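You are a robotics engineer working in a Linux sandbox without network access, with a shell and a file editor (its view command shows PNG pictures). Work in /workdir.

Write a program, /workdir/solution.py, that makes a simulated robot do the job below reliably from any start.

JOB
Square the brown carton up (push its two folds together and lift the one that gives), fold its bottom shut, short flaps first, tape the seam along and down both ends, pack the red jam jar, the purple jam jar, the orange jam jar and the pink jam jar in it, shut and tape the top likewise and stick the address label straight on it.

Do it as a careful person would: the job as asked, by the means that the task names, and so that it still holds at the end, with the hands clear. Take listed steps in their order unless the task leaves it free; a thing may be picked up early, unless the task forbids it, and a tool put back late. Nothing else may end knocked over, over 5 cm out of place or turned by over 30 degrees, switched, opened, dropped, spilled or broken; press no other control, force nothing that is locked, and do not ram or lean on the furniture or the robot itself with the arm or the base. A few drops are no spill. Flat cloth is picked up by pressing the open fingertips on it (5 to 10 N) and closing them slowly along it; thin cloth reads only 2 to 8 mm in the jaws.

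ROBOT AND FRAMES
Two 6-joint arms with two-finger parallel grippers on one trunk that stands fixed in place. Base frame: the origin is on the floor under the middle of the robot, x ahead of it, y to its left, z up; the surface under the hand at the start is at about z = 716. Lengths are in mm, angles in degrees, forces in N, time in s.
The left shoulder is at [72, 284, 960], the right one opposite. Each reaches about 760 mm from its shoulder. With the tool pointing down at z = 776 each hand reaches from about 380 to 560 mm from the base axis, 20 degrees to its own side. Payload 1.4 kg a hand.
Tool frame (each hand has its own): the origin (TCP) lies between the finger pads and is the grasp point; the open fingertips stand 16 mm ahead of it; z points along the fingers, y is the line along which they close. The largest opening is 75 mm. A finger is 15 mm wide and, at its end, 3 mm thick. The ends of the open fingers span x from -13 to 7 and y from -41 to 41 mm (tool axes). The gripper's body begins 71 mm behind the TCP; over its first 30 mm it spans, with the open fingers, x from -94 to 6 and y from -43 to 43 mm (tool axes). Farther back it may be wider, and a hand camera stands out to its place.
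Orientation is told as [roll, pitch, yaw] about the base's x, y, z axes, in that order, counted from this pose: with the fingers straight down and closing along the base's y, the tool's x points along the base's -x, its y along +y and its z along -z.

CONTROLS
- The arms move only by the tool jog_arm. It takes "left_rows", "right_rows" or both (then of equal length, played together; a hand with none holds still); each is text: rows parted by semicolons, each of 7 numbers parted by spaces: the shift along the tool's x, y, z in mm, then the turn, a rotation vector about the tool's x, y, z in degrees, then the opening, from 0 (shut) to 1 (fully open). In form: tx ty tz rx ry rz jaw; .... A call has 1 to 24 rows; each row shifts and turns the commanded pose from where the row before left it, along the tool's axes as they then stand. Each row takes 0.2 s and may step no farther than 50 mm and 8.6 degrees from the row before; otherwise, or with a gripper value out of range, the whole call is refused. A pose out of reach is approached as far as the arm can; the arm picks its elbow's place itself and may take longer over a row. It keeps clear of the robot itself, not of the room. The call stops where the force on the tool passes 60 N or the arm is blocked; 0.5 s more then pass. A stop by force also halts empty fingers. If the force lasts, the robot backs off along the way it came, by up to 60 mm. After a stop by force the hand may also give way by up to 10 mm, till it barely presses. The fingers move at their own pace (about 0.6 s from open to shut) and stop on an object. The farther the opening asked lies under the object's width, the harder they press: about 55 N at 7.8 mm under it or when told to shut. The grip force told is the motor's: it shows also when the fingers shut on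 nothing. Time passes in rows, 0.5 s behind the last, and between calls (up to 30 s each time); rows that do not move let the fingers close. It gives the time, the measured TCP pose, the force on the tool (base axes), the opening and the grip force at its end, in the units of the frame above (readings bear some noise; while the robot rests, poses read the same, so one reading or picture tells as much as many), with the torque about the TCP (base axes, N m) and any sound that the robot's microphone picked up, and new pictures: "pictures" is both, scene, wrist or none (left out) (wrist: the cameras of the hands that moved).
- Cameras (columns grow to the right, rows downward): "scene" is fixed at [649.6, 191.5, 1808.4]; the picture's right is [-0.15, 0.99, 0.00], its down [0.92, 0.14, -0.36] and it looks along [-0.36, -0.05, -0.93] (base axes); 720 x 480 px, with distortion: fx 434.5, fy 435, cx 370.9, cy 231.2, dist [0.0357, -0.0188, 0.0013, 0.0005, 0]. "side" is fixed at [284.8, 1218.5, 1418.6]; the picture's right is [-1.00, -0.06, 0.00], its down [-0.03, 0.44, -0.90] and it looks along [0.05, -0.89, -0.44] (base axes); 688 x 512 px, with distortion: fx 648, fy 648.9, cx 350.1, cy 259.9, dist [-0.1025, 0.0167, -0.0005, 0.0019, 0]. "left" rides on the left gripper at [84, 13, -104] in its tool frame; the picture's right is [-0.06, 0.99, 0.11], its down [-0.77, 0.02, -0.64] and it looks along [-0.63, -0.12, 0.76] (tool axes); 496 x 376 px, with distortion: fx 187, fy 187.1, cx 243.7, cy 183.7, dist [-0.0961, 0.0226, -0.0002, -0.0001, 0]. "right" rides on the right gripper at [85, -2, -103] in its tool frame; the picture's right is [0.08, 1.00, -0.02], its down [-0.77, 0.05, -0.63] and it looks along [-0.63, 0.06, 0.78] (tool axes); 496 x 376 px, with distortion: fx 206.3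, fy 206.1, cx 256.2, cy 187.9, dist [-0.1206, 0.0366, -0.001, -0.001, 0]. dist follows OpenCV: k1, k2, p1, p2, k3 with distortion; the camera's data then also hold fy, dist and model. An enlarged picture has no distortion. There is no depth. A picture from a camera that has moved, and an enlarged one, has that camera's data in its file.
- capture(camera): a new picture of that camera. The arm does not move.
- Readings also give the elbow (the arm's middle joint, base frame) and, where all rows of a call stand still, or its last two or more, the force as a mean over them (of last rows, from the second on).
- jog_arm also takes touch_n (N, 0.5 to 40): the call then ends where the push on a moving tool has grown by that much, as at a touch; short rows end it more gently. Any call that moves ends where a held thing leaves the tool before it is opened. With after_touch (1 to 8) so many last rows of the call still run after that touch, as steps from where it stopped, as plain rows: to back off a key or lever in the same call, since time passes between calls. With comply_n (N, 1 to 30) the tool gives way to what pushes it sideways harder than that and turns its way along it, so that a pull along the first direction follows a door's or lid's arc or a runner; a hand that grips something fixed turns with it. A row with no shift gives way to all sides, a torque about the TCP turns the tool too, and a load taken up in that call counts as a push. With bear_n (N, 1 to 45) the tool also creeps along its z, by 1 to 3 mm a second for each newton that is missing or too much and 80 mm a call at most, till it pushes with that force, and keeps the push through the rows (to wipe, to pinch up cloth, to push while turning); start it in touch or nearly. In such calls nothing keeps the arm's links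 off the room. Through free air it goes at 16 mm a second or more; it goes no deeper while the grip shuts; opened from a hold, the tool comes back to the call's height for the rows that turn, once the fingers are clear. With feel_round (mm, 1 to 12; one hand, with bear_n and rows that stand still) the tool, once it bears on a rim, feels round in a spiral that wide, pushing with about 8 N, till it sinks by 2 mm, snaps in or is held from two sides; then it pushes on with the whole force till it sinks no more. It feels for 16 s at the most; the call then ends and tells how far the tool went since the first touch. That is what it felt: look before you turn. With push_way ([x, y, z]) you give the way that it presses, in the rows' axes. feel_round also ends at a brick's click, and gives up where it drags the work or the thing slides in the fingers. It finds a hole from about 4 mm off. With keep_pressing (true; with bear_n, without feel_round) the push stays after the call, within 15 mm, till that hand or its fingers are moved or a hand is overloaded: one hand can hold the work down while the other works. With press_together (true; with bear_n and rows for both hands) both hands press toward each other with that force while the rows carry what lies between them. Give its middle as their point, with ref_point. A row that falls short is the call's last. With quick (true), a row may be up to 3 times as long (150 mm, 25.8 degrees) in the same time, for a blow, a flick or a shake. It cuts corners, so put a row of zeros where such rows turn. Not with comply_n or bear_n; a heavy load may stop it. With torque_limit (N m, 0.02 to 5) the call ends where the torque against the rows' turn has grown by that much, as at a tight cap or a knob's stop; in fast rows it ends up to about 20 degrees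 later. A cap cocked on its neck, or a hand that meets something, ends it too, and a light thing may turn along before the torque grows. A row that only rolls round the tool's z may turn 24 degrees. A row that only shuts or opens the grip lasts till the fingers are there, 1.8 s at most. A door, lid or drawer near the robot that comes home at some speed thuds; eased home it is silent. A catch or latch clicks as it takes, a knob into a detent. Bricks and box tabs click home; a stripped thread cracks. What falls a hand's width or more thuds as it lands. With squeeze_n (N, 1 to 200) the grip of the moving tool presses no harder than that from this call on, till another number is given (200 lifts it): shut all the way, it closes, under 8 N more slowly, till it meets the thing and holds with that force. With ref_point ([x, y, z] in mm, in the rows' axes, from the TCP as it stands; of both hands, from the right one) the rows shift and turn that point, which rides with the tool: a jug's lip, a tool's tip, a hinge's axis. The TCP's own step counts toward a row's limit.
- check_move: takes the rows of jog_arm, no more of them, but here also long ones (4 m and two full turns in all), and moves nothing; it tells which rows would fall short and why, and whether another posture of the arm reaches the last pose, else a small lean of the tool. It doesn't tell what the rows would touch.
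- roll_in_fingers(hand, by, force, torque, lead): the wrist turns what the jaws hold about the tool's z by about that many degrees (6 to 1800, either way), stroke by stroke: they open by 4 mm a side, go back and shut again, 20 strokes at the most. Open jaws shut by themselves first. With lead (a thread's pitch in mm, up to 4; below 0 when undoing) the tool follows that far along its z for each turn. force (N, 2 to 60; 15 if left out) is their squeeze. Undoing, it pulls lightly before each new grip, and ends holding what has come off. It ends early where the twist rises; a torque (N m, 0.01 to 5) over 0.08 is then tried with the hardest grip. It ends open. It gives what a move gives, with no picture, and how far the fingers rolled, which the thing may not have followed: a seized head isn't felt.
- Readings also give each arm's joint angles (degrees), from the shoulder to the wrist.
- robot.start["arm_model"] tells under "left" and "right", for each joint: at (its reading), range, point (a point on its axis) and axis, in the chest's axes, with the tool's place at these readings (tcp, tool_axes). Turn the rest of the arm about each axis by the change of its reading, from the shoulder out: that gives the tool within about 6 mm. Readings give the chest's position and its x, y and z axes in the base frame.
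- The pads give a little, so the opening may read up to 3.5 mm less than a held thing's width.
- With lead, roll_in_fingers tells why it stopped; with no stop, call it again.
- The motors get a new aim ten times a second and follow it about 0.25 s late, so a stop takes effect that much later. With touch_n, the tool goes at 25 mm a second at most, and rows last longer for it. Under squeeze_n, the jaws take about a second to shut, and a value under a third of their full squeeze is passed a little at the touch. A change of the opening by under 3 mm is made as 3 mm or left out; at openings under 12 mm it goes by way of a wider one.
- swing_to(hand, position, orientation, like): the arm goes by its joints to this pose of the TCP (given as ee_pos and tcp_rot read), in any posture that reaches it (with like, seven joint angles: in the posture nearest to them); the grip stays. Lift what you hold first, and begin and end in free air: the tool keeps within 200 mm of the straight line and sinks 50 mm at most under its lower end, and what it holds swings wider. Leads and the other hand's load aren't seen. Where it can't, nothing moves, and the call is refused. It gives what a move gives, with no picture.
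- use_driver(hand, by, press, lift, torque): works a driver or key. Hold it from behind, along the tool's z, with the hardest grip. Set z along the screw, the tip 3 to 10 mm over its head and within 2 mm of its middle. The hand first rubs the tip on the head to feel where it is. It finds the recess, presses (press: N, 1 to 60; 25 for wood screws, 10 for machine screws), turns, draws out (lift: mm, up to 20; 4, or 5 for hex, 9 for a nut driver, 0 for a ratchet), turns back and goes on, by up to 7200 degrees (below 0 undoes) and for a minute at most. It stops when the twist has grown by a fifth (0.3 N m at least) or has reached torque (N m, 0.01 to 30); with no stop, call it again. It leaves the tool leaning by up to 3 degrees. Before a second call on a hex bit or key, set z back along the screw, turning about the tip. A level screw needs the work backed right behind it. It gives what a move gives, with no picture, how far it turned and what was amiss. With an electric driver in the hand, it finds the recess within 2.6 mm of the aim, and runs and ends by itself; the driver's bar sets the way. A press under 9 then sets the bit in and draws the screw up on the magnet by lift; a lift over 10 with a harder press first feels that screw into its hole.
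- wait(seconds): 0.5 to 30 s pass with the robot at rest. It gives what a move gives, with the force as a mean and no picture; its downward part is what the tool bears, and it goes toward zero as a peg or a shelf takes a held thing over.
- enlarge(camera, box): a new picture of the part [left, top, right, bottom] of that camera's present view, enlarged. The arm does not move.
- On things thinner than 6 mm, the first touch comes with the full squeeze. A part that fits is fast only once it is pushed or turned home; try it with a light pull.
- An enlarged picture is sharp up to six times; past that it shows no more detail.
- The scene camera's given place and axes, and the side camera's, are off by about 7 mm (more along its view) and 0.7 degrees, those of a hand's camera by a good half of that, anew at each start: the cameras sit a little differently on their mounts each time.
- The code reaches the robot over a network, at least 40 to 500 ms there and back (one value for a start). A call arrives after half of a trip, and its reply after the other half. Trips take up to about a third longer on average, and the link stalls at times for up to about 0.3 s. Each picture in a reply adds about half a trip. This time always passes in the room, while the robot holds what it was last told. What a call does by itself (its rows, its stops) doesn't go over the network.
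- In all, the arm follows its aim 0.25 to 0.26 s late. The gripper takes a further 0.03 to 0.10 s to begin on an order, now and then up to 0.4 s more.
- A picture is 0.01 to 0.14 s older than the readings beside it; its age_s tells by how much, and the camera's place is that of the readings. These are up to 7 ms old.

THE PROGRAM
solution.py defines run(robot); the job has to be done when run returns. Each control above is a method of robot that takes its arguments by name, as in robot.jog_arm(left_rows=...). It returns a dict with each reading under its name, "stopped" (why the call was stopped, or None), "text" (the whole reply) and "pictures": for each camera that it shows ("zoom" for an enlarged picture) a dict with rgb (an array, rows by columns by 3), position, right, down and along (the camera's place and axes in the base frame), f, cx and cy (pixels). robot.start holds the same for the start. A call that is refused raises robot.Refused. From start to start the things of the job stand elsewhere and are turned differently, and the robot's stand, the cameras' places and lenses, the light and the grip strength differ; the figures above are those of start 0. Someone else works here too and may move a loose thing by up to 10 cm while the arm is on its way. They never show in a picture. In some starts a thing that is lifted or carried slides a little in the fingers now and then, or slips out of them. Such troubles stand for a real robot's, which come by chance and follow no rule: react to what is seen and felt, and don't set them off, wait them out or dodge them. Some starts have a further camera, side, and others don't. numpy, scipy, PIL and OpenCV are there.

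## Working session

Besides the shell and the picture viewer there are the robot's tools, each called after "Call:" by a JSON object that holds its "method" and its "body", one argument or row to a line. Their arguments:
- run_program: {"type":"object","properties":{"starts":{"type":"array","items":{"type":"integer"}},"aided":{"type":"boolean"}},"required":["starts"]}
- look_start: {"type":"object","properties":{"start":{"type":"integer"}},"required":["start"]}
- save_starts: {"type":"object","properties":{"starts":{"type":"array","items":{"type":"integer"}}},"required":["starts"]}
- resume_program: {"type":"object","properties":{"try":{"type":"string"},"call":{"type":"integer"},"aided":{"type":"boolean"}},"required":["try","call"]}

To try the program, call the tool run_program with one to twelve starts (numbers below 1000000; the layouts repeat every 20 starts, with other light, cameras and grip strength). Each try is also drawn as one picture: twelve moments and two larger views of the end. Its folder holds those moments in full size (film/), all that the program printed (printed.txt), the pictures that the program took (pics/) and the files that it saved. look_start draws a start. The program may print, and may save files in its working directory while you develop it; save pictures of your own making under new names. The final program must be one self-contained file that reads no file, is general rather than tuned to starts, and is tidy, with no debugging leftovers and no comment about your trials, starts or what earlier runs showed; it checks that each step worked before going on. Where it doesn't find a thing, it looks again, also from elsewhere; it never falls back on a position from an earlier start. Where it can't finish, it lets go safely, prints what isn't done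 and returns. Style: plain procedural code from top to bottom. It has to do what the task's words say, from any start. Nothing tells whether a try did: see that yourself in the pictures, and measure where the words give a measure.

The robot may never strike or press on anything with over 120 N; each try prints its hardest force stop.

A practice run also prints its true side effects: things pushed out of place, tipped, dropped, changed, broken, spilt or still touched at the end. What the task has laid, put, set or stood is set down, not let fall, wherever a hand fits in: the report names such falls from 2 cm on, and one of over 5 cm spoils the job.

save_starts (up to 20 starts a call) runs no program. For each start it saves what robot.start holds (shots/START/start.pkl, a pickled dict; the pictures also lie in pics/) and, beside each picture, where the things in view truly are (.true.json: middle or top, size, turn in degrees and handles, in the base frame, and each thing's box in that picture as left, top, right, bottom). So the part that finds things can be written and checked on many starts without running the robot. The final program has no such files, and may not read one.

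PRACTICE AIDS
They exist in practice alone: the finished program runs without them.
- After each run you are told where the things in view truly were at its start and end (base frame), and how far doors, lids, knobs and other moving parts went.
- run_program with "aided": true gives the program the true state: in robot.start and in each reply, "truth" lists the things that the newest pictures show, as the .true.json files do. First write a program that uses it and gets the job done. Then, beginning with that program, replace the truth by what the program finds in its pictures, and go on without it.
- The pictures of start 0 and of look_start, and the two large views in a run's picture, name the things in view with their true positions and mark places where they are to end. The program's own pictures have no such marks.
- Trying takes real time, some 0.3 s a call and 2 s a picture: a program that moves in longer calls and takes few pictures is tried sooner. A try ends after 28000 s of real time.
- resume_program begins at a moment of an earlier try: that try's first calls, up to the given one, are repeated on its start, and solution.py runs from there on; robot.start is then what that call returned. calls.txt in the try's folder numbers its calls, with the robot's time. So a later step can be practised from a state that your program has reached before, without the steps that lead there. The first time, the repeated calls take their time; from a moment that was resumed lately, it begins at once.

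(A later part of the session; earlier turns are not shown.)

```bash
cd /workdir && cat src/d_survey.py src/f_square.py src/k_job.py
```

```text
# ---------------------------------------------------------------- getting to know the arms

def survey_postures(robot, hand, points, steepness, distance, count):
    """Postures far apart from each other, on the hand's own side, from which its camera sees some points."""
    view, side = look(robot, hand), 1 if hand == "left" else -1
    q = np.random.default_rng(1).uniform((-60, -15, 40, -78, 25, -112), (60, 85, 165, 78, 155, 112), (30000, 6))
    spheres = balls(hand, q)
    q = q[(room(spheres, hand).min(axis=0) > 40) & ((side * spheres[..., 1] - spheres[..., 3]).min(axis=1) > 45)]
    p, R = forward(hand, view["arms"][hand][0])
    eye, A = R.T @ (view["eye"] - p), R.T @ view["axes"]
    sights = []
    for p, R, spheres in zip(*forward(hand, q), balls(hand, q)):
        trial = dict(view, eye=p + R @ eye, axes=R @ A, balls=spheres[:16])
        away = trial["eye"] - points.mean(axis=0)
        steep = unit(away)[2]
        sights.append(in_sight(trial, points).mean() - 3 * abs(steep - np.clip(steep, *steepness)) - max(0, norm(away) - distance) / 300)
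    q = q[np.array(sights) >= min(0.78, np.sort(sights)[-60])]
    scaled, chosen = q / vec(25, 25, 30, 40, 35, 70), [0]
    for _ in range(count):
        chosen.append(norm(scaled[:, None] - scaled[chosen]).min(axis=1).argmax())
    return sorted(q[chosen[1:]], key=lambda one: one[5])


def sighting(view):
    """The flat carton's pose in a camera's own axes, with the weights that its six numbers deserve, or None."""
    doubt = np.r_[30, 30, 30, 5, 5, 5, np.zeros(9)]
    numbers, cover, share = fit([develop(view)], brown, upper_face, S["carton"], doubt, (60, 30, 15, 8, 4, 4))
    log("sight", view["n"], view["camera"], fm((numbers - S["carton"])[:6], 1), fm(np.sqrt(np.diag(cover)), 1), "%.2f" % share)  #DEV
    if share < 0.6:
        return None
    A, arm = carton_axes(numbers), np.radians(numbers[PLACE] - view["eye"])
    spin, wobble = np.eye(6), np.eye(6)
    spin[3:, 3:], wobble[:3, 3:] = A[:, [2, 0, 1]], np.cross(arm, np.eye(3))
    cover = 2 * spin @ cover @ spin.T + wobble * vec(0.7, 0.7, 0.7, 0.15, 0.15, 0.15) ** 2 @ wobble.T * (view["camera"] in HANDS)
    return view, (numbers[PLACE] - view["eye"]) @ view["axes"], view["axes"].T @ A, np.linalg.inv(np.linalg.cholesky(cover))


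def calibrate(views):
    """Finds the arms' and the cameras' errors that make all pictures agree on the flat carton. Gives the pictures that do."""
    sightings = [found for found in map(sighting, views) if found]
    # For each arm: the joints' offsets, the base's shift and tilt, the camera's shift and turn. Then the scene camera's, and the hand cameras' scale.
    usual = np.r_[np.tile(np.r_[0, 0.25, 0.3, np.zeros(7), -0.7, np.zeros(6)], 2), np.zeros(6), 1.008]
    spread = np.r_[np.tile(np.repeat([0.5, 2.2, 20, 0.3, 3, 0.25], [3, 3, 3, 2, 3, 3]), 2), 4, 4, 10, 0.45, 0.45, 0.45, 0.01]

    def misses(x):
        parts = [(x[4:] - usual) / spread]
        S["carton"][:4], S["mount"]["scene"] = x[:4], x[38:44]
        for hand, arm in zip(HANDS, x[4:38].reshape(2, -1)):
            S["offsets"][hand], S["mount"][hand] = arm[:6], arm[11:]
            S["base"][hand] = BASE[hand] + arm[6:9], from_rotvec(vec(*arm[9:11], 0))
            ahead = BASE[hand] + vec(280, 0, -100)
            parts.append((forward(hand, joints(hand, *rectified(hand, ahead, DOWN_POSE)) + arm[:6])[0] - ahead - 3 * UP) / 4)
        for view, place, A, weights in sightings:
            eye, C = camera_pose(view)
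            parts.append(weights @ np.r_[eye + C @ place * x[44] ** (view["camera"] in HANDS) - x[:3], rotvec(C @ A @ about(2, -x[3]))])
        return np.concatenate(parts)

    solved = least_squares(misses, np.r_[S["carton"][:4], usual], loss="soft_l1", f_scale=2.0, ftol=1e-4, x_scale=np.r_[5, 5, 5, 1, spread])
    left_over = norm(misses(solved.x)[len(usual) + 6:].reshape(-1, 6))
    S["table"] = S["carton"][2] - CARD / 2
    log("calib", fm(S["carton"][:4], 1), fm(left_over), "scale %.3f" % solved.x[44], *[fm(a, 1) for a in solved.x[4:38].reshape(2, -1)])  #DEV
    return [view for (view, *_), miss in zip(sightings, left_over) if miss < 8]


def overview(robot, hands=HANDS):
    """A picture of the whole table, with the arms out of the way."""
    swing(robot, **{hand: aside(hand) for hand in hands})
    S["scene"] = look(robot, "scene")
    return S["scene"]


def watching(hand, point, aside=0.0):
    """A waypoint from which a hand's camera, held high and some degrees to the side, looks toward a place."""
    way = about(2, aside) @ unit((point - BASE[hand]) * (1, 1, 0))
    place = vec(*(BASE[hand] + 270 * way)[:2], S["table"] + 290)
    return tip(hand, place, lean(way, 5, about(2, -1.5 * aside) @ -way))


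def look_down(robot, hand, point):
    swing(robot, **{hand: watching(hand, point)})
    return look(robot, hand)


def search(robot, name, finder, hand, view=None):
    """What a finder gives: from the picture at hand, else with a hand out of the way, else from that hand's camera."""
    side = 1 if hand == "left" else -1
    for take in (lambda: view or look(robot, "scene"), lambda: overview(robot, [hand]),
                 lambda: look_down(robot, hand, vec(450, 150 * side, 0)), lambda: look_down(robot, hand, vec(450, 450 * side, 0))):
        found = finder(robot, take())
        if found is not None:
            return found
    raise Trouble("the %s was not found" % name)


def get_to_know_arms(robot):
    """Looks at the flat carton from many postures, which shows the arms' and cameras' errors and the table's height."""
    S["things"] = {"low things": [(vec(500, 0, 700), np.eye(3), vec(500, 900, 130))], "placard": [(vec(900, 0, 700), np.eye(3), vec(320, 900, 320))],
                   "bench": [(vec(300, -900, 700), np.eye(3), vec(600, 440, 200))]}
    grip(robot, 0.0, 0.0)
    for _ in range(3):
        S["carton"] = search(robot, "carton", lambda _, view: find_flat_carton(view), "left", overview(robot))
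        middle = S["carton"][PLACE] + 75 * carton_axes(S["carton"])[:, 0]
        views = [look(robot, "scene", middle, 260)]
        angles = np.arange(0, 360, 15)
        rim = np.column_stack([np.clip(250 * cos(angles), -180, 180), np.clip(180 * sin(angles), -130, 130), 0 * angles])
        for pair in zip(*[survey_postures(robot, hand, middle + rim @ carton_axes(S["carton"]).T, (0.55, 1), 480, 12) for hand in HANDS]):
            swing(robot, *[(*forward(hand, q), 0.0) for hand, q in zip(HANDS, pair)])
            S["reading"] = robot.wait(seconds=0.5)
            views += [look(robot, hand) for hand in HANDS]
        calibrate(views)
        good = calibrate(views)
        tints = {camera: [view["tint"] for view in good if view["camera"] == camera] for camera in S["mount"]}
        if tints["scene"] and min(len(tints[hand]) for hand in HANDS) >= 8:
            S["tint"] = {camera: np.median(seen, axis=0) for camera, seen in tints.items()}
            return
    raise Trouble("the pictures of the carton do not agree")


def find_jars(robot, view, count):
    """The lids of the jars that are still to be packed; their size tells their height."""
    tray = lying(S["tray"], 40)[0]
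    near = look(robot, "scene", tray, 210) if view["camera"] == "scene" else view
    height, (middle, A) = 74, carton_frame()
    for _ in range(2):
        lids = [lid for lid in find_lids(near, tray, 210, height) if box_gap(lid[None], middle, A, HALF_BULK) > -35][:count]
        if len(lids) < count:
            return None
        height = TRAY_FLOOR + JAR_SHAPE * np.mean(lids, axis=0)[3]
    return lids


def jar_boxes(lids):
    return [(lid[:3] - UP * 37, about(2, yaw), vec(27, 12, 37)) for lid in lids for yaw in (0, 45, 90, 135)]


def see_jars(robot, view, count):
    S["tray"] = search(robot, "tray", find_tray, "right", view)
    lids = search(robot, "set of jars", lambda robot, view: find_jars(robot, view, count), "right", view)
    S["things"].update(tray=tray_boxes(S["tray"]), jars=jar_boxes(lids))
    return lids


def take_stock(robot):
    """Finds all things on the table."""
    view = overview(robot)
    S["on table"] = find_table(view)
    S["gun"] = search(robot, "tape gun", find_gun, "left", view)
    S["label"] = search(robot, "label", find_label, "left", view)
    see_jars(robot, view, 4)
    S["things"] = {"gun": gun_boxes(S["gun"]), "feeder": feeder_boxes(S["label"]), "tray": S["things"]["tray"], "jars": S["things"]["jars"]}
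    known = covered(view, joined(carton_slabs(S["carton"]), *[slab(*box) for boxes in S["things"].values() for box in boxes]), 10)
    S["things"].update(placard=find_placard(view, known), cloth=find_cloth(view), bench=find_bench())


# ---------------------------------------------------------------- keeping track of the carton

def note_carton(numbers):
    S["carton"], S["things"]["carton"] = numbers, list(zip(*carton_slabs(numbers)))


def relocated(view, numbers):
    """The carton's numbers after a search for its shape all round the place where it was."""
    seen, found = from_above(view, card), []
    for turned in range(-40, 41, 8):
        trial = numbers + turned * np.eye(15)[YAW]
        inside = distance_inside(covered(view, carton_slabs(trial), 0))
        weights = np.where(inside > 0, np.where(inside < 20, 1, 0.4), -1.0 * (inside > -20)).astype(np.float32)
        _, score, _, (j, i) = cv2.minMaxLoc(cv2.matchTemplate(np.pad(seen, 45), weights, cv2.TM_CCORR))
        trial[:2] += vec(i - 45, j - 45) * CELL * (view["eye"][2] - numbers[2]) / (view["eye"][2] - S["table"])
        found.append((score, *trial))
    return vec(*max(found)[1:])


def see_carton(robot, doubt, cameras=(), free=HANDS, others=()):
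    """Measures the carton's numbers that are in doubt, starting from the known ones and from other guesses.
    If it is not plain to see, the free hands make way and look as well."""
    for _ in range(2):
        middle = carton_slabs(S["carton"])[0].mean(axis=0)
        views = [look(robot, "scene", middle, 300)] + [look(robot, camera) for camera in cameras]
        fits = [fit(views, brown, carton_slabs, guess, doubt, (24, 14, 8, 5, 4)) for guess in (S["carton"], *others)]
        if fits[0][2] < 0.8:
            fits.append(fit(views, brown, carton_slabs, relocated(views[0], S["carton"]), doubt, (24, 14, 8, 5, 4)))
        numbers, cover, share = max(fits, key=lambda found: found[2] + 0.05 * (found is fits[0]))
        tell_carton(views, numbers, doubt, cover, [f[2] for f in fits])  #DEV
        if share > 0.55 and cover[0, 0] + cover[1, 1] < 16:
            return note_carton(numbers)
        cameras = free
        swing(robot, **{hand: watching(hand, middle) for hand in free})
    raise Trouble("the carton was not found")


def see_lying(robot):
    """The frame of the carton that lies on its front wall."""
    see_carton(robot, vec(20, 20, 0, 8, 0, 0, 20 * (S["carton"][SKEW] > 5), 0, 2, 10, 2, 0, 2, 2, 2))
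    return lying(carton_place(), 0)


def carton_place():
    return S["carton"][[0, 1, YAW]]


# ---------------------------------------------------------------- squaring up

NEAR_PAD = vec(0, 37.5, 6)


def face_holder(force):
    return [hold("left", vec(75, 25, 9), lean(X, 40, -Y - X), 0.0, -UP * force)]


def flap_lifter(angle, force):
    """The open right hand with its near pad against the edge of the upper layer's long flap."""
    inward, onward = vec(0, cos(angle), -sin(angle)), vec(0, sin(angle), cos(angle))
    push = force * (inward * np.interp(angle, (10, 45), (1, 0.1)) + onward * np.interp(angle, (0, 4, 25), (-0.4, 0.4, 1.7)))
    return [hold("right", vec(160, -HALF_HIGH, 9.5) - FLAP * inward, lean(Y, 14 + angle / 3, X), 1.0, push, NEAR_PAD)]


def layer_holder(x, force):
    return [hold("left", vec(x, -111, CARD), axes(vec(0.4, 0.68, -1), 0.15 * Y - X), 0.0, -UP * force)]


def fold_pusher(angle):
    push = vec(-np.interp(angle, (10, 45), (11, 6)), 0, np.interp(angle, (2, 14, 40), (0, 2, 0)))
    return [hold("right", vec(100 + 150 * cos(angle), -100, 150 * sin(angle) - 5), lean(-X, 15, -Y), 0.0, push)]


def wall_pusher(angle, force):
    part = np.interp(angle, (40, 90), (0, 1))
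    point = 100 * X + (150 - 20 * part) * vec(cos(angle), 0, sin(angle)) - (1 - part) * vec(5, 0, 12) - 15 * Y
    push = force * (part * vec(-sin(angle), 0, cos(angle)) - 1.5 * (1 - part) * X)
    return [hold("right", point, lean(-X, 36, 0.5 * X - Y), 0.0, push)]


def squaring_place(places=grid(np.arange(420, 540, 10), np.arange(-90, 240, 10), np.arange(-110, -69, 5))):
    """The best of some places for squaring the flat carton up, and the room there."""
    bulk = grid(np.linspace(-100, 250, 9), np.linspace(-124, 124, 7), [15], [0])
    bulk = np.vstack([bulk * (1, 1, 0.3, 1), *[grid([-103 - rise], np.linspace(-120, 120, 7), [rise], [-8]) for rise in (30, 58, 80, 106)]])
    stages = [face_holder(20) + shifted(flap_lifter(0, 0), -12 * Y), face_holder(20) + flap_lifter(70, 0),
              layer_holder(78, 22) + shifted(fold_pusher(2), 16 * X), fold_pusher(75), layer_holder(30, 22)]
    return best_place(places, bulk, stages, ("carton",), norm((places - carton_place()) * (1, 1, 3)) / 60)


def drag_flat(robot):
    """Slides the flat carton under two fingertips to where both hands can work on it."""
    def fingers(place, down=0.0, onward=vec(0, 0, 0), up=0.0):
        points, ahead = placed(np.array([place, place + onward / 10]), np.array([(-70, 25, 8, 0), (215, 25, 8, 0)]))[..., :3]
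        lengths = norm(ahead - points)[:, None] + 0.2
        pushes = down * (0.4 + lengths / lengths.max()) * (0.66 * (ahead - points) / lengths - UP)
        return [tip(hand, point + UP * up, outward(hand, point), 0.0, push) for hand, point, push in zip(HANDS, points, pushes)]

    goal, most = squaring_place()
    log("flat goal", fm(goal), round(most))  #DEV
    for _ in range(4):
        if squaring_place(carton_place()[None])[1] > min(most - 5, 15):
            return
        swing(robot, *fingers(carton_place(), up=60))
        see_lying(robot)
        start = carton_place()
        stages = [fingers(start, up=30), fingers(start), fingers(start, 4)]
        stages += [fingers(place, 6, goal - start) for place in np.linspace(start, goal, 6)]
        move(robot, *map(list, zip(*stages, fingers(goal, 4), fingers(goal), fingers(goal, up=60))), step=10)
        note_carton(np.r_[goal[:2], S["carton"][2], goal[2], S["carton"][TIP:]])
        see_lying(robot)


def open_folds(robot):
    """Bends up a flap of the upper layer, pins the lower layer there, and pushes the far fold in and up."""
    beside = shifted(flap_lifter(0, 0), -12 * Y)
    hover = shifted(face_holder(0) + beside, 45 * UP)
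    frame = approach(robot, lying(carton_place(), 0), hover, see_lying)
    work(robot, frame, hover, face_holder(0) + beside, face_holder(20) + beside)
    work(robot, frame, flap_lifter(0, 0), *[flap_lifter(angle, 4) for angle in (0, *sweep(4, 66))], step=7, or_less=True)
    peek(robot, "lifted")  #DEV
    work(robot, frame, face_holder(20) + flap_lifter(52, 0), face_holder(0) + shifted(flap_lifter(45, 0), vec(0, -15, 15)),
         shifted(face_holder(0) + flap_lifter(45, 0), vec(0, 0, 70)))
    S["carton"][BOTTOM][2] = -34
    beside = shifted(fold_pusher(2), 16 * X)
    hover = shifted(layer_holder(78, 0), 0, 50) + shifted(beside, 45 * UP)
    frame = approach(robot, see_lying(robot), hover, see_lying)
    work(robot, frame, hover, layer_holder(78, 0) + beside, layer_holder(78, 22) + shifted(fold_pusher(2), -3 * UP))
    peek(robot, "pinned")  #DEV
    work(robot, frame, *map(fold_pusher, sweep(2, 75)), step=7)
    peek(robot, "opened")  #DEV
    work(robot, frame, layer_holder(78, 22) + shifted(fold_pusher(65), 70 * X), layer_holder(78, 0), shifted(layer_holder(78, 0), 0, 50))
    S["carton"][SKEW] = 28


def set_creases(robot):
    """Pushes the half-open carton far over and holds it there, so that it springs back to square."""
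    skew = S["carton"][SKEW]
    beside = shifted(wall_pusher(skew, 0), 35 * X)
    hover = shifted(layer_holder(30, 0), 0, 50) + shifted(beside, 30 * UP)
    frame = approach(robot, lying(carton_place(), 0), hover, see_lying)
    work(robot, frame, hover, layer_holder(30, 0) + beside, layer_holder(30, 22) + wall_pusher(skew, 0))
    work(robot, frame, *[wall_pusher(angle, 4) for angle in sweep(skew, 140)])
    peek(robot, "over")  #DEV
    robot.wait(seconds=25)
    work(robot, frame, *[wall_pusher(angle, 2) for angle in sweep(132, 84)], shifted(wall_pusher(75, 0), 60 * X))
    work(robot, frame, layer_holder(30, 0), shifted(layer_holder(30, 0), 0, 50))
    S["carton"][SKEW] = 88


def square_up(robot):
    for _ in range(8):
        see_lying(robot)
        if S["carton"][SKEW] > 78:
            return
        if S["carton"][SKEW] > 17:
            set_creases(robot)
        else:
            drag_flat(robot)
            open_folds(robot)
    raise Trouble("the carton does not stay square")


# ---------------------------------------------------------------- the job

def look_round(robot):
    """Finds all things, and chooses where the carton is to stand and the gun to lie in the meantime."""
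    get_to_know_arms(robot)
    take_stock(robot)
    note_carton(S["carton"])
    S["spot"], most = work_spot()
    log("spot", fm(S["spot"]), round(most))  #DEV
    S["park"], most = gun_park()
    log("park", fm(S["park"]), round(most))  #DEV
    S["gun's home"] = S["gun"] + min(short_of_room(S["gun"]), 35) * X


def ready_gun(robot):
    """Lays the gun out of the work's way, and so that it can be taken for taping."""
    take_gun(robot, False)
    lay_gun(robot, False, S["park"])


def shut_and_tape(robot):
    S.setdefault("creased", S["carton"][TOP].copy())
    if S["creased"].min() < 75 or not is_shut(robot):
        note_flap(slice(4), sprung(S["creased"]))
    set_right(robot)
    fold_flaps(robot)
    tape_seam(robot)
    if not is_shut(robot):
        raise Trouble("the flaps are not shut")
    del S["creased"]


def return_gun(robot):
    take_gun(robot, False)
    lay_gun(robot, False, S["gun's home"])


def clear_hand(robot, hand):
    """Eases a hand off what it presses on, puts back what it carries, and draws it away."""
    move(robot, **{hand: (*pose(hand), None)}, or_less=True)
    if S["load"][hand][1].any() and opening(hand) < 8:
        let_loose(hand)
    if hand in S["taken"]:
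        work(robot, ROOM, [hold(hand, fingertip(hand) + 60 * UP, pose(hand)[1])], or_less=True)
        reach(robot, ROOM, shifted(S["taken"][hand], 40 * UP), step=22)
        work(robot, ROOM, S["taken"][hand], step=8, or_less=True)
        let_loose(hand)
    free = [hold(hand, fingertip(hand), pose(hand)[1], min(opening(hand) / 75 + 0.25, 1.0))]
    work(robot, ROOM, free, free, free, shifted(free, 40 * UP, 30), shifted(free, 100 * UP, 30), or_less=True)


def let_go(robot):
    for hand in sorted(HANDS, key=lambda hand: hand in S["taken"]):
        for _ in range(2):
            try:
                clear_hand(robot, hand)
                break
            except (Trouble, robot.Refused) as trouble:
                print("The %s hand could not be cleared: %s." % (hand, trouble))


STEPS = [("find the things", look_round),
         ("lay the tape gun ready", ready_gun),
         ("square the carton up", square_up),
         ("stand the carton up", stand_up),
         ("shut and tape the bottom", shut_and_tape),
         ("turn the carton over", turn_over),
         ("set the carton straight", set_right),
         *[("pack the %s jam jar" % colour, lambda robot, colour=colour: pack_jar(robot, colour)) for colour in JAMS],
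         ("shut and tape the top", shut_and_tape),
         ("put the tape gun back", return_gun),
         ("stick the label on", stick_label)]


def run(robot):
    robot = begin(robot)  #DEV
    wake(robot)
    for k, (name, step) in enumerate(STEPS):
        log("=====", k, name, round(time.time() - DEV["t0"]))  #DEV
        for _ in range(3):
            try:
                step(robot)
                break
            except (Trouble, robot.Refused) as trouble:
                print("Could not %s: %s." % (name, trouble))
                log("TROUBLE", trouble, where(trouble))  #DEV
                let_go(robot)
        else:
            return print("Not done: %s." % ", ".join(name for name, _ in STEPS[k:]))
    print("The carton is packed, taped and labelled.")
    log("===== ALL DONE", round(time.time() - DEV["t0"]))  #DEV
```

```bash
cd /workdir && cat src/h_tape.py src/j_label.py; cat mk; cat dev/t dev/l dev/rs
```

```text
# ---------------------------------------------------------------- the tape gun

def gun_grasp(for_taping, jaw):
    """The left hand on the gun's handle. For taping it has to sit the other way round, for which the gun must lie across the arm's way."""
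    point, R = (vec(-44, -17, -3), lean(X, 8, X)) if for_taping else (vec(-44, -17, 5), lean(X, 3, -X))
    return [hold("left", point, R, jaw, at=0 * X)]


def gun_in_hand(for_taping):
    """The gun's frame in the tool's axes, as a grasp should leave it."""
    _, point, R, *_ = gun_grasp(for_taping, 0.0)[0]
    return -point @ R, R.T


def see_gun(robot):
    S["gun"] = search(robot, "tape gun", find_gun, "left")
    S["things"]["gun"] = gun_boxes(S["gun"])
    return lying(S["gun"], GUN_HEIGHT)


def slide_gun(robot, by):
    """Slides the gun under a fingertip on its hub, for places where the robot's beam is in the way of a grasp."""
    def finger(along=0.0, down=0.0, onward=0.0):
        middle, A = lying(S["gun"], GUN_HEIGHT)
        point = middle + A @ HUB + 26 * UP + by * along - 12 * unit(by)
        return [hold("left", point, outward("left", point), 0.0, unit(by) * onward - UP * down)]

    reach(robot, ROOM, shifted(finger(), 70 * UP))
    see_gun(robot)
    reach(robot, ROOM, shifted(finger(), 70 * UP))
    work(robot, ROOM, shifted(finger(), 30 * UP), finger(), finger(0, 20), finger(0, 20, 12), finger(1, 20, 12), finger(1, 15), finger(1),
         shifted(finger(1), 70 * UP), step=9)
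    peek_gun(robot, "slid")  #DEV
    see_gun(robot)


def short_of_room(place):
    """How much farther out than at a place the gun has to lie for the hand to get round its handle."""
    return next((out for out in range(0, 100, 5) if ease(moved(lying(place + out * X, GUN_HEIGHT), gun_grasp(False, 1.0)), S["things"]) > 8), 0)


def take_gun(robot, for_taping):
    if not for_taping and short_of_room(S["gun"]):
        slide_gun(robot, (short_of_room(S["gun"]) + 15) * X)
    around = gun_grasp(for_taping, 1.0)
    frame = approach(robot, lying(S["gun"], GUN_HEIGHT), shifted(around, 75 * UP), see_gun)
    work(robot, frame, shifted(around, 50 * UP), around)
    grip(robot, 0.0)
    if not 12 < opening("left") < 32:
        raise Trouble("the tape gun was missed")
    S["in hand"] = origin, A = gun_in_hand(for_taping)
    S["things"].pop("gun")
    take_up(frame, gun_grasp(for_taping, 0.0), np.column_stack([origin + GUN_BALLS[:, :3] @ A.T, GUN_BALLS[:, 3]]), 4, origin + A @ vec(16, -15, 0))
    work(robot, frame, shifted(gun_grasp(for_taping, 0.0), 40 * UP))
    peek_gun(robot, "taken")  #DEV


def lay_gun(robot, for_taping, place):
    frame = lying(place, GUN_HEIGHT)
    reach(robot, frame, shifted(gun_grasp(for_taping, 0.0), 40 * UP), step=22)
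    work(robot, frame, gun_grasp(for_taping, 0.0), step=8)
    let_loose("left")
    work(robot, frame, gun_grasp(for_taping, 0.0))
    grip(robot, 0.8)
    work(robot, frame, shifted(gun_grasp(for_taping, 0.8), 75 * UP))
    S["gun"], S["things"]["gun"] = place, gun_boxes(place)
    peek_gun(robot, "laid")  #DEV


def roller_hold(x, z, slant, push=0 * X, y=0.0):
    """The gun with its roller at a place over the seam, its nose slanting down and back."""
    origin, A = S["in hand"]
    nose, back = -vec(cos(slant), 0, sin(slant)), vec(-sin(slant), 0, cos(slant))
    return [hold("left", vec(x, y, z), np.column_stack([nose, back, np.cross(nose, back)]) @ A.T, 0.0, vec(*push), origin + A @ (ROLLER + vec(0, -2.5, 2)))]


def tape_ran():
    """Whether tape was heard to come off the roll, and not to part, since this was last asked."""
    heard, S["heard"] = S["heard"], []
    return "rip" in heard and "snap" not in heard


def tape_near_half(robot, frame):
    """Rolls the tape up the near wall and on to the middle of the seam.
    Gives the carton's frame as the roller felt it, and whether the tape ran on the wall and on the seam."""
    home_in(robot, frame, roller_hold(-100, 90, 76, y=70) + roller_hold(-135, 75, 74, y=35), step=15)
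    home_in(robot, frame, roller_hold(-135, 45, 77, y=20) + roller_hold(-135, 8, 82))
    frame = home_in(robot, frame, roller_hold(-115.5, 8, 82, (5, 0, 0)), X)
    peek_gun(robot, "press", frame)  #DEV
    S["heard"].clear()
    home_in(robot, frame, roller_hold(-115.5, 20, 82, (5.5, 0, 1)) + roller_hold(-115.5, 42, 80, (5, 0, 1))
            + roller_hold(-112, 60, 75, (3, 0, 0.5)) + roller_hold(-90, 66, 73), step=6)
    on_wall = tape_ran()
    frame = home_in(robot, frame, roller_hold(-87, 62, 74, (0.5, 0, -6)) + roller_hold(-28, 62, 76, (0.5, 0, -6)), UP, step=6)
    peek_gun(robot, "half", frame)  #DEV
    return frame, on_wall, tape_ran()


def tape_far_half(robot, frame):
    """Rolls the tape on to the seam's end and down the far wall, and tips the gun till its blade cuts. Tells whether it did."""
    frame = home_in(robot, frame, roller_hold(30, 62, 65, (0.5, 0, -6)) + roller_hold(55, 62, 50, (0.5, 0, -6)), UP, degrees=3)
    home_in(robot, frame, roller_hold(88, 62, 32, (0, 0, -5)) + roller_hold(108, 62, 30, (0, 0, -2)) + roller_hold(124, 56, 30) + roller_hold(124, 40, 30), degrees=3)
    on_top = tape_ran()
    frame = home_in(robot, frame, roller_hold(115.5, 39, 32, (-5, 0, -1)), X)
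    peek_gun(robot, "wall", frame)  #DEV
    round_edge = tape_ran()
    home_in(robot, frame, roller_hold(115.5, 10, 32, (-5, 0, -1)))
    whole = on_top and round_edge and tape_ran()
    for slant in (50, 56, 62, 68):
        if "snap" not in S["heard"]:
            work(robot, frame, roller_hold(115.5, 12, slant, (-5, 0, -1)), step=8, degrees=3)
    peek_gun(robot, "cut", frame)  #DEV
    work(robot, frame, roller_hold(115.5, 12, 50), roller_hold(140, 15, 45), roller_hold(140, 100, 45), step=8)
    return whole and "snap" in S["heard"]


def tape_seam(robot):
    """Lays one strip of tape up the near wall, along the seam and down the far wall. The right hand holds the carton and makes way for it."""
    holding, beside = seam_holder(0), side_holder(0)
    for off in (0, 0, 6, -6):
        middle, A = see_standing(robot, (), ("left",))
        take_gun(robot, True)
        reach(robot, (middle, A), roller_hold(-60, 100, 78, y=170), step=25)
        frame, begun, ran = tape_near_half(robot, (middle + off * A[:, 1], A))
        if ran and holding is not beside:
            work(robot, (middle, A), holding, shifted(holding, vec(8, -10, 15)), shifted(beside, vec(20, 0, 15)), beside, side_holder(14), step=8)
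            holding = beside
        if ran:
            ran = tape_far_half(robot, frame) and begun
            work(robot, frame, roller_hold(20, 150, 60, y=170), step=25)
        else:
            work(robot, frame, roller_hold(-28, 62, 76), roller_hold(-28, 100, 90), roller_hold(-60, 100, 78, y=170))
        lay_gun(robot, True, S["park"])
        if ran:
            return work(robot, frame, beside, shifted(beside, vec(0, -50, 70)))
    raise Trouble("the tape did not run from end to end")


# ---------------------------------------------------------------- turning the carton over

def turn_over(robot):
    """Lifts the carton by two points under its middle of mass, so that its bottom swings down, and sets it down on that."""
    frame = approach(robot, carton_frame(), wall_clamp(-25, 90, 0, 40), see_standing)
    goal = lying(S["spot"], 0)
    work(robot, frame, wall_clamp(-25, -60, 0, 30), wall_clamp(-25, -60, 0), wall_clamp(-25, -60, 5), step=10)
    work(robot, goal, wall_clamp(-45, 190, 5, 0, 0.5), step=10)
    robot.wait(seconds=3)
    work(robot, goal, wall_clamp(-45, 165, 5), wall_clamp(-10, 140, 5), wall_clamp(25, 106, 5), step=6)
    work(robot, goal, wall_clamp(25, 110, 0), wall_clamp(25, 115, 0, 35), wall_clamp(25, 230, 0, 45))
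    note_carton(resting(lying(S["spot"], ON_BOTTOM)[0], (S["spot"][2], 90, 0), 90, 90, np.zeros(4)))
    watch_carton(robot)
    frame, feeler = see_standing(robot), [hold("right", vec(-35, -20, ON_FLAPS - 18), lean(X, 15, -X))]
    swing(robot, aside("left"))
    reach(robot, frame, shifted(feeler, 60 * UP))
    work(robot, frame, feeler, step=8)
    shut = lag_of(frame, *feeler)[2] < -11
    log("feeler", fm(lag_of(frame, *feeler)))  #DEV
    work(robot, frame, shifted(feeler, 60 * UP))
    if shut:
        note_carton(resting(frame[0] + (ON_FLAPS - ON_BOTTOM) * UP, (S["carton"][YAW], 90, 0), 90, 0, np.full(4, 90)))
        raise Trouble("the carton has not turned over")


# ---------------------------------------------------------------- where to work

def work_spot():
    """Where on the table the standing carton can be folded, taped and turned over."""
    S["in hand"] = gun_in_hand(True)
    stages = [[far_pinch(0.7)], shifted([near_folder(0, 0)], -30 * X), shifted([left_folder(0, 0)], 30 * Y), shifted(right_bender(0, 0.6), 0, 30),
              right_bender(46, 0.0), [both_holder(5), near_folder(90, 6, 28)], [left_folder(90, 11), right_folder(90, 9)], side_holder(14)]
    stages += [roller_hold(*at) for at in ((-130, 75, 78, 0 * X, 35), (-125, 5, 82), (-20, 62, 76), (128, 62, 30), (128, -3, 32), (115, -3, 54))]
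    stages += [roller_hold(-113, 48, 79) + seam_holder(16)]
    stages = [moved((height * UP, np.eye(3)), stage) for height in (ON_FLAPS, ON_BOTTOM) for stage in stages]
    bulk = grid(np.linspace(-104, 104, 5), np.linspace(-79, 79, 4), (0, 60, 170), [10])
    places = grid(np.arange(380, 480, 10), np.arange(-130, 170, 10), np.arange(16, 50, 4))
    return best_place(places, bulk, stages, ("carton",), norm((places - (425, -40, 28)) * (1, 0.4, 3)) / 10)


def gun_park():
    """Where the gun can lie across the left arm's way, clear of the carton as it is squared up and as it stands."""
    bulk = np.vstack([GUN_BALLS + (0, 0, GUN_HEIGHT, 0), [(*point, 0) for point in (HUB, ROLLER, vec(-10, -15, 0))]])
    stages = [shifted(gun_grasp(for_taping, 0.8), height * UP) for for_taping in (False, True) for height in (GUN_HEIGHT, 100)]
    places = grid(np.arange(200, 620, 16), np.arange(100, 640, 16), np.r_[-132:-30:8, 40:140:8])
    del S["things"]["gun"]
    middle, A = lying(squaring_place()[0], 60)
    S["things"]["work"] = [(middle + 20 * A[:, 0], A, vec(235, 130, 60)), (*lying(S["spot"] - (0, 0, 6), 100), vec(125, 100, 100))]
    best = best_place(places, bulk, stages, (), norm(places - S["gun"]) / 40)
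    S["things"].update(work=[], gun=gun_boxes(S["gun"]))
    return best


# ---------------------------------------------------------------- the label

# The label's frame lies at its middle, with x from its free end into the feeder.

def label_pinch(bearing, side, tilt, jaw):
    """The left hand's fingers over and under the label's free end, which they bend up by a tilt."""
    way, bend = vec(cos(bearing), sin(bearing), 0), about(1, tilt)
    point = bend @ vec(-5 - 9 * abs(way[1]), -18 * way[1], 0) - 34 * X
    return [hold("left", point, bend @ axes(way, side * np.cross(way, UP)), jaw, at=vec(-3, 0, 14))]


def label_taking(bearing, side, tilt):
    """The pinch as it comes to the label, and as it peels it off."""
    around = label_pinch(bearing, side, tilt, 0.6)
    peeling = [shifted(label_pinch(bearing, side, max(tilt, least), 0.0), vec(x, 0, z))[0] for x, z, least in ((6, 45, 30), (25, 125, 45))]
    return shifted(around, 10 * UP, 35) + shifted(around, 0, 25) + around + peeling


def label_laying(bearing, side, tilt):
    """The pinch as it comes down with the label's hanging end first, and as it leaves."""
    pinch, freed = (label_pinch(bearing, side, tilt, jaw) for jaw in (0.0, 0.15))
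    landing = [shifted(pinch, vec(x, 0, z))[0] for x, z in ((40, 115), (40, 72), (18, 48), (6, 24), (1, 7))]
    return landing + shifted(freed, 7 * UP, 30) + shifted(freed, 70 * UP, 35)


def label_presser(x, force):
    """The right hand's fingertips on the label, told in the carton's axes."""
    return [hold("right", vec(x, 20, ON_BOTTOM), lean(vec(0.6, 1, 0), 35, -X), 0.0, -UP * force)]


def label_spot(end):
    """Where the label goes, with its free end toward the robot (1) or away from it (-1)."""
    middle, A = carton_frame()
    return middle + A @ vec(0, 22, ON_BOTTOM), A * (end, end, 1)


def see_label(robot):
    place = search(robot, "label", find_label, "left")
    if norm(place[:2] - carton_frame()[0][:2]) < 120:
        raise Trouble("the label is no longer on the feeder")
    S["label"], S["things"]["feeder"] = place, feeder_boxes(place)
    return lying(S["label"], FEEDER_HEIGHT)


def label_grasp():
    """The holds for taking and for laying the label that leave most room, and which way round it is laid."""
    def taking(bearing, side, tilt):
        holds = label_taking(bearing, side, tilt)
        return min(ease(moved(lying(S["label"], FEEDER_HEIGHT), holds), ("feeder",)), 20) - tilt / 4, holds, tilt

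    def laying(bearing, side, tilt, end):
        holds = label_laying(bearing, side, tilt)
        pair = moved(label_spot(end), holds[-2:-1]) + moved(carton_frame(), label_presser(30 * end, 0))
        gap = balls_gap(*[balls(hand, joints(hand, point - R @ at, R)) for hand, point, R, _, _, at in pair])
        return min(ease(moved(label_spot(end), holds)), gap - 10, 20) - tilt / 4, holds, end, tilt

    options = [(max((taking(*grasp, tilt) for tilt in range(14, 70, 6)), key=lambda one: one[0]),
                max((laying(*grasp, *way) for way in grid((34, 42, 50, 58), (1, -1))), key=lambda one: one[0]), grasp)
               for grasp in grid(np.arange(-60, 70, 10), (1, -1))]
    take, lay, grasp = max(options, key=lambda option: option[0][0] + option[1][0] - abs(option[2][0]) / 15)
    log("label grasp", fm(grasp), "take %d: %.0f" % (take[2], take[0] + take[2] / 4), "lay", fm(lay[2:]), "%.0f" % (lay[0] + lay[3] / 4))  #DEV
    return take[1], *lay[1:3]


def check_label(robot):
    view, (middle, A) = overview(robot), see_standing(robot, (), HANDS)
    peek_label(robot, "done", (middle, A))  #DEV
    place = search(robot, "label", lambda robot, view: find_label(robot, view, 2 * ON_BOTTOM), "left", view)
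    corners = (placed(place, grid((-57, 57), (-38, 38), [0], [0]))[:, :3] - middle) @ A
    if (np.abs(corners) > HALF_BULK).any() or abs(wrap(place[2] - S["carton"][YAW], 180)) > 8:
        raise Trouble("the label is not straight on the carton")


def stick_label(robot):
    """Peels the label off by its free end, lays it along the seam and dabs it down."""
    watch_carton(robot)
    see_standing(robot)
    overview(robot)
    frame = see_label(robot)
    taking, laying, end = label_grasp()
    frame = approach(robot, frame, taking[:1], see_label)
    home_in(robot, frame, taking[1:2])
    work(robot, frame, taking[2:3], step=8)
    grip(robot, 0.0)
    peek_label(robot, "shut")  #DEV
    work(robot, frame, taking[3:], step=5)
    peek_label(robot, "up")  #DEV
    _, _, R, *_, at = laying[0]
    take_up(frame, laying[-3:-2], np.array([(*at + middle @ R, 45) for middle in (vec(20, 0, -20), vec(40, 0, -55))]))
    frame = approach(robot, label_spot(end), laying[:1], lambda robot: see_standing(robot, ()) and label_spot(end))
    home_in(robot, frame, laying[:1])
    peek_label(robot, "over", frame)  #DEV
    work(robot, frame, laying[1:-2], step=6)
    let_loose("left")
    peek_label(robot, "laid", frame)  #DEV
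    reach(robot, carton_frame(), shifted(label_presser(30 * end, 0), 50 * UP))
    work(robot, carton_frame(), label_presser(30 * end, 0), label_presser(30 * end, 6), step=8)
    grip(robot, 0.15)
    work(robot, frame, laying[-2:], step=6)
    peek_label(robot, "back", frame)  #DEV
    swing(robot, aside("left"))
    work(robot, carton_frame(), label_presser(30 * end, 0), shifted(label_presser(30 * end, 0), 20 * UP), step=8)
    for x in end * vec(50, 10, -15, -35, -50):
        hover = shifted(label_presser(x, 0), 20 * UP)
        work(robot, carton_frame(), hover, label_presser(x, 0), label_presser(x, 6), label_presser(x, 0), hover, step=8)
    work(robot, carton_frame(), shifted(hover, 50 * UP))
    check_label(robot)
#!/bin/bash
cd /workdir; cat src/[a-y]_*.py dev/devlib2.py "$@" > solution.py; python3 -m py_compile solution.py
#!/bin/bash
# usage: t run start nth before [after]
dev/l $1 0 $2 | grep -v "   lag" | awk -v n=$3 -v b=$4 -v a=${5:-0} '{L[NR]=$0} /TROUBLE/{c++; if(c==n)k=NR} END{for(i=k-b;i<=k+a;i++)print L[i]}' | cut -c1-190 | sed 's/ sd[0-9.]*//; s/(0,0,0,0)(/(/; s/out of reach, approached as far as the arm can//'
#!/bin/bash
# usage: l run from starts...
r=$1; f=$2; shift; shift
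for s in "$@"; do echo "== $s"; awk -v f=$f '{n=substr($1,2)+0} n>=f' /workdir/runs/${r}_start$s/log.txt | grep -v -E "sight|calib|lid " | cut -c1-230 | sed 's/ t-\?0 r-\?0//g; s/-0\([,) ]\)/0\1/g; s/nan/_/g; s/ t90 r-\?0//'; done
#!/bin/bash
# usage: rs "RUN/START@CALL ..." "statements"
cd /workdir
python3 - "$@" <<'P'
import sys
ms,st=sys.argv[1:3]
M=[]
for m in ms.split():
    r,c=m.replace("/","_start").split("@")
    clock=[float(l.split()[1]) for l in open(f"runs/{r}/calls.txt") if l.split()[0]==c][0]
    M.append((clock,r,int(c)))
body="\n".join("        "+l for l in st.split("\n"))
open('/tmp/drv.py','w').write(f'''

def run(robot):
    robot = begin(robot, min({M!r}, key=lambda m: abs(m[0] - robot.start["clock"]))[1:])
    try:
{body}
    except Trouble as t:
        log("TROUBLE", t, where(t))
    print("calls", DEV["n"], "real", round(time.time() - DEV["t0"]))
''')
print(M)
P
./mk dev/d2.py /tmp/drv.py
```

```bash
cd /workdir && dev/l 089 520 45 | cut -c1-170 | head -120
```

```text
== 45
[520]   fold 88 F6.3 lag 0 (84,90,90,90) at (0,-2,1) ytrs (0,0,0,0) l(0,18,54) r(-1,-33,52) F(0,3,-4) F(1,3,-15)
[523] see 1 (379,75,773) y34 sk91 (90,90,90,90)(90,90,90,90) (1.00) sd1.7 ERR (-1,0,0) y0 sk1 (0,_,0,_)(0,0,0,0)
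[528] @ held (380,75,774) y33 sk90 (90,90,90,_)(90,90,89,90) L(378,74,172) F(-1,3,3) g0 R(438,35,102) F(0,0,-15) g0
[529] see 1 (380,75,773) y33 sk91 (90,90,90,90)(90,90,90,90) (1.00) sd1.6 ERR (0,1,0) y0 sk1 (0,0,0,_)(0,0,1,0)
[535] gun (292.2,384.8,80.1) 0.87 0.91
[542] gun (292.2,384.9,80.1) 0.88 0.91
[548] @ taken gun (288,384,789) y80 t0 in hand (2,0,4) g21.9 ['snap']
[550]    lag (-2,-1,6)
[551]    lag (0,0,2)
[552]    lag (2,-2,6)
[553]    lag (-2,1,3)
[554]    lag (-10,-1,3)
[555] @ press gun (-151,-14,136) y41 t95 carton (-9,-1,1) y0 in hand (15,6,-9) roller (-116,1,5) F (3,2,2) R (18,11,51) g21.9 ['snap']
[556]    lag (22,-3,3)
[557]    lag (13,3,-6)
[558]    lag (-24,11,-10)
[559]    lag (-16,13,-10)
[560] TROUBLE the hand is held back shut_and_tape:2158 tape_seam:1853 tape_near_half:1820 home_in:1166
[572] see 3 (378,76,773) y33 sk90 (90,90,90,90)(52,90,51,90) (0.86,0.97) sd0.6 ERR (-2,1,0) y0 sk0 (0,_,_,0)(0,3,-1,3)
[576] see 3 (378,76,773) y33 sk90 (90,90,90,90)(52,53,51,59) (0.95) sd0.6 ERR (-2,1,0) y0 sk0 (0,_,_,0)(0,-34,0,-28)
[580] see 3 (380,76,774) y33 sk90 (90,90,90,90)(51,53,50,59) (0.80) sd0.8 ERR (0,1,0) y0 sk0 (0,_,0,_)(-1,-34,-1,-28)
[582] flat (3,3,1)
[585]   fold 88 F5.0 lag 0 (83,90,90,90) at (0,-1,0) ytrs (0,0,0,0) l(0,18,56) r(-3,-29,52) F(0,2,-3) F(1,2,-14)
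[588] see 1 (379,75,773) y34 sk91 (90,90,90,90)(90,90,90,90) (0.98) sd1.8 ERR (-1,0,0) y0 sk0 (0,_,0,_)(0,0,0,0)
[593] @ held (380,75,774) y33 sk90 (90,90,90,_)(90,90,89,90) L(377,75,173) F(-2,3,3) g0 R(436,34,102) F(0,0,-15) g0
[594] see 1 (380,75,773) y33 sk91 (90,90,90,90)(90,90,90,90) (1.00) sd1.6 ERR (-1,0,0) y0 sk1 (0,0,0,_)(0,0,1,0)
[600] gun (305.6,406.2,79.7) 0.85 0.91
[607] gun (305.6,406.2,79.7) 0.85 0.91
[613] @ taken gun (303,405,789) y80 t1 in hand (4,0,3) g21.9 []
[615]    lag (0,0,4)
[616]    lag (2,1,-1)
[617]    >> heard: rip, snap, rip
[617]    lag (-11,0,3)
[618] @ press gun (-150,-1,144) y-3 t90 carton (-9,0,0) y0 in hand (7,5,4) roller (-116,0,5) F (3,2,3) R (16,11,51) g21.9 ['rip', 'snap', 'rip']
[619]    >> heard: snap, rip, rip
[619]    lag (1,5,-3)
[620]    >> heard: rip, rip, rip
[620]    lag (19,1,-3)
[620]    !! HANDS 3 / 4 -15
[621]    lag (17,0,-3)
[621]    !! HANDS 3 / 4 -26
[622]    >> heard: rip
[622]    lag (-2,-1,-2)
[623] @ half gun (-31,0,211) y-1 t91 carton (-9,0,-2) y0 in hand (5,3,2) roller (-26,1,62) F (2,2,-6) R (16,11,48) g21.9 ['rip', 'rip', 'rip', 'rip']
[623]    !! HANDS 8 / 37 -35
[624]    >> heard: rip
[625]    >> heard: rip, rip
[626]    lag (114,-11,-22)
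[626] TROUBLE the hand is held back shut_and_tape:2158 tape_seam:1858 tape_far_half:1830 home_in:1166
[629]    !! HANDS 7 / 9 -18
[630]    >> heard: snap
[630]    !! HANDS 0 / 31 -14
[638] see 3 (382,77,773) y33 sk90 (90,90,90,90)(90,90,90,90) (0.95,0.86) sd0.6 ERR (-2,0,-1) y0 sk0 (0,_,_,0)(0,0,0,0)
[642] see 3 (382,78,772) y33 sk90 (90,90,90,90)(90,90,90,90) (0.95) sd0.6 ERR (-2,0,-1) y0 t1 r0 sk0 (0,_,_,0)(0,0,0,0)
[646] see 3 (384,78,773) y33 sk90 (90,90,90,90)(91,90,90,90) (0.90) sd0.8 ERR (0,1,-1) y0 sk0 (0,_,_,0)(0,0,0,0)
[648] flat (9,9,0)
[651]   fold 88 F5.0 lag 1 (90,90,90,90) at (0,-1,1) ytrs (0,0,0,0) l(-5,20,55) r(-10,-35,51) F(0,1,1) F(3,4,-16)
[654] see 1 (382,77,772) y34 sk91 (90,90,90,90)(90,90,90,90) (1.00) sd1.7 ERR (-1,0,-1) y0 sk0 (0,_,0,0)(0,0,0,0)
[659] @ held (384,77,774) y33 sk90 (90,90,90,_)(90,90,90,90) L(377,75,173) F(-1,2,3) g0 R(438,31,102) F(0,2,-17) g0
[660] see 1 (383,77,772) y33 sk91 (90,90,90,90)(90,90,90,90) (1.00) sd1.5 ERR (-1,0,-1) y0 sk1 (0,0,0,_)(0,0,0,0)
[666] gun (314.5,411.2,79.5) 0.87 0.91
[673] gun (314.5,411.2,79.5) 0.87 0.91
[679] @ taken gun (311,410,788) y79 t0 in hand (3,-1,2) g21.9 ['rip', 'rip', 'rip', 'snap']
[681]    lag (-1,2,3)
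[682]    lag (1,1,1)
[683]    >> heard: rip, snap, rip
[683]    lag (-10,0,2)
[684] @ press gun (-151,-6,145) y19 t92 carton (-8,0,1) y0 in hand (7,6,0) roller (-115,0,6) F (3,2,2) R (11,8,51) g21.9 ['snap', 'rip', 'snap', 'rip']
[685]    >> heard: snap, rip, rip
[685]    lag (2,3,-2)
[686]    >> heard: rip, rip, rip
[686]    lag (23,2,-4)
[686]    !! HANDS 4 / 5 -16
[687]    lag (21,1,-3)
[687]    !! HANDS 3 / 4 -29
[688]    >> heard: rip
[688]    lag (1,-3,-3)
[689] @ half gun (-32,-1,212) y5 t93 carton (-8,0,-2) y0 in hand (4,4,-1) roller (-29,3,62) F (3,1,-7) R (12,7,47) g21.9 ['rip', 'rip', 'rip', 'rip']
[689]    !! HANDS 8 / 37 -35
[690]    >> heard: rip
[691]    >> heard: rip
[692]    lag (115,-14,-22)
[692] TROUBLE the hand is held back shut_and_tape:2158 tape_seam:1858 tape_far_half:1830 home_in:1166
[695]    !! HANDS 7 / 9 -17
[696]    >> heard: snap
[696]    !! HANDS 0 / 30 -14
```

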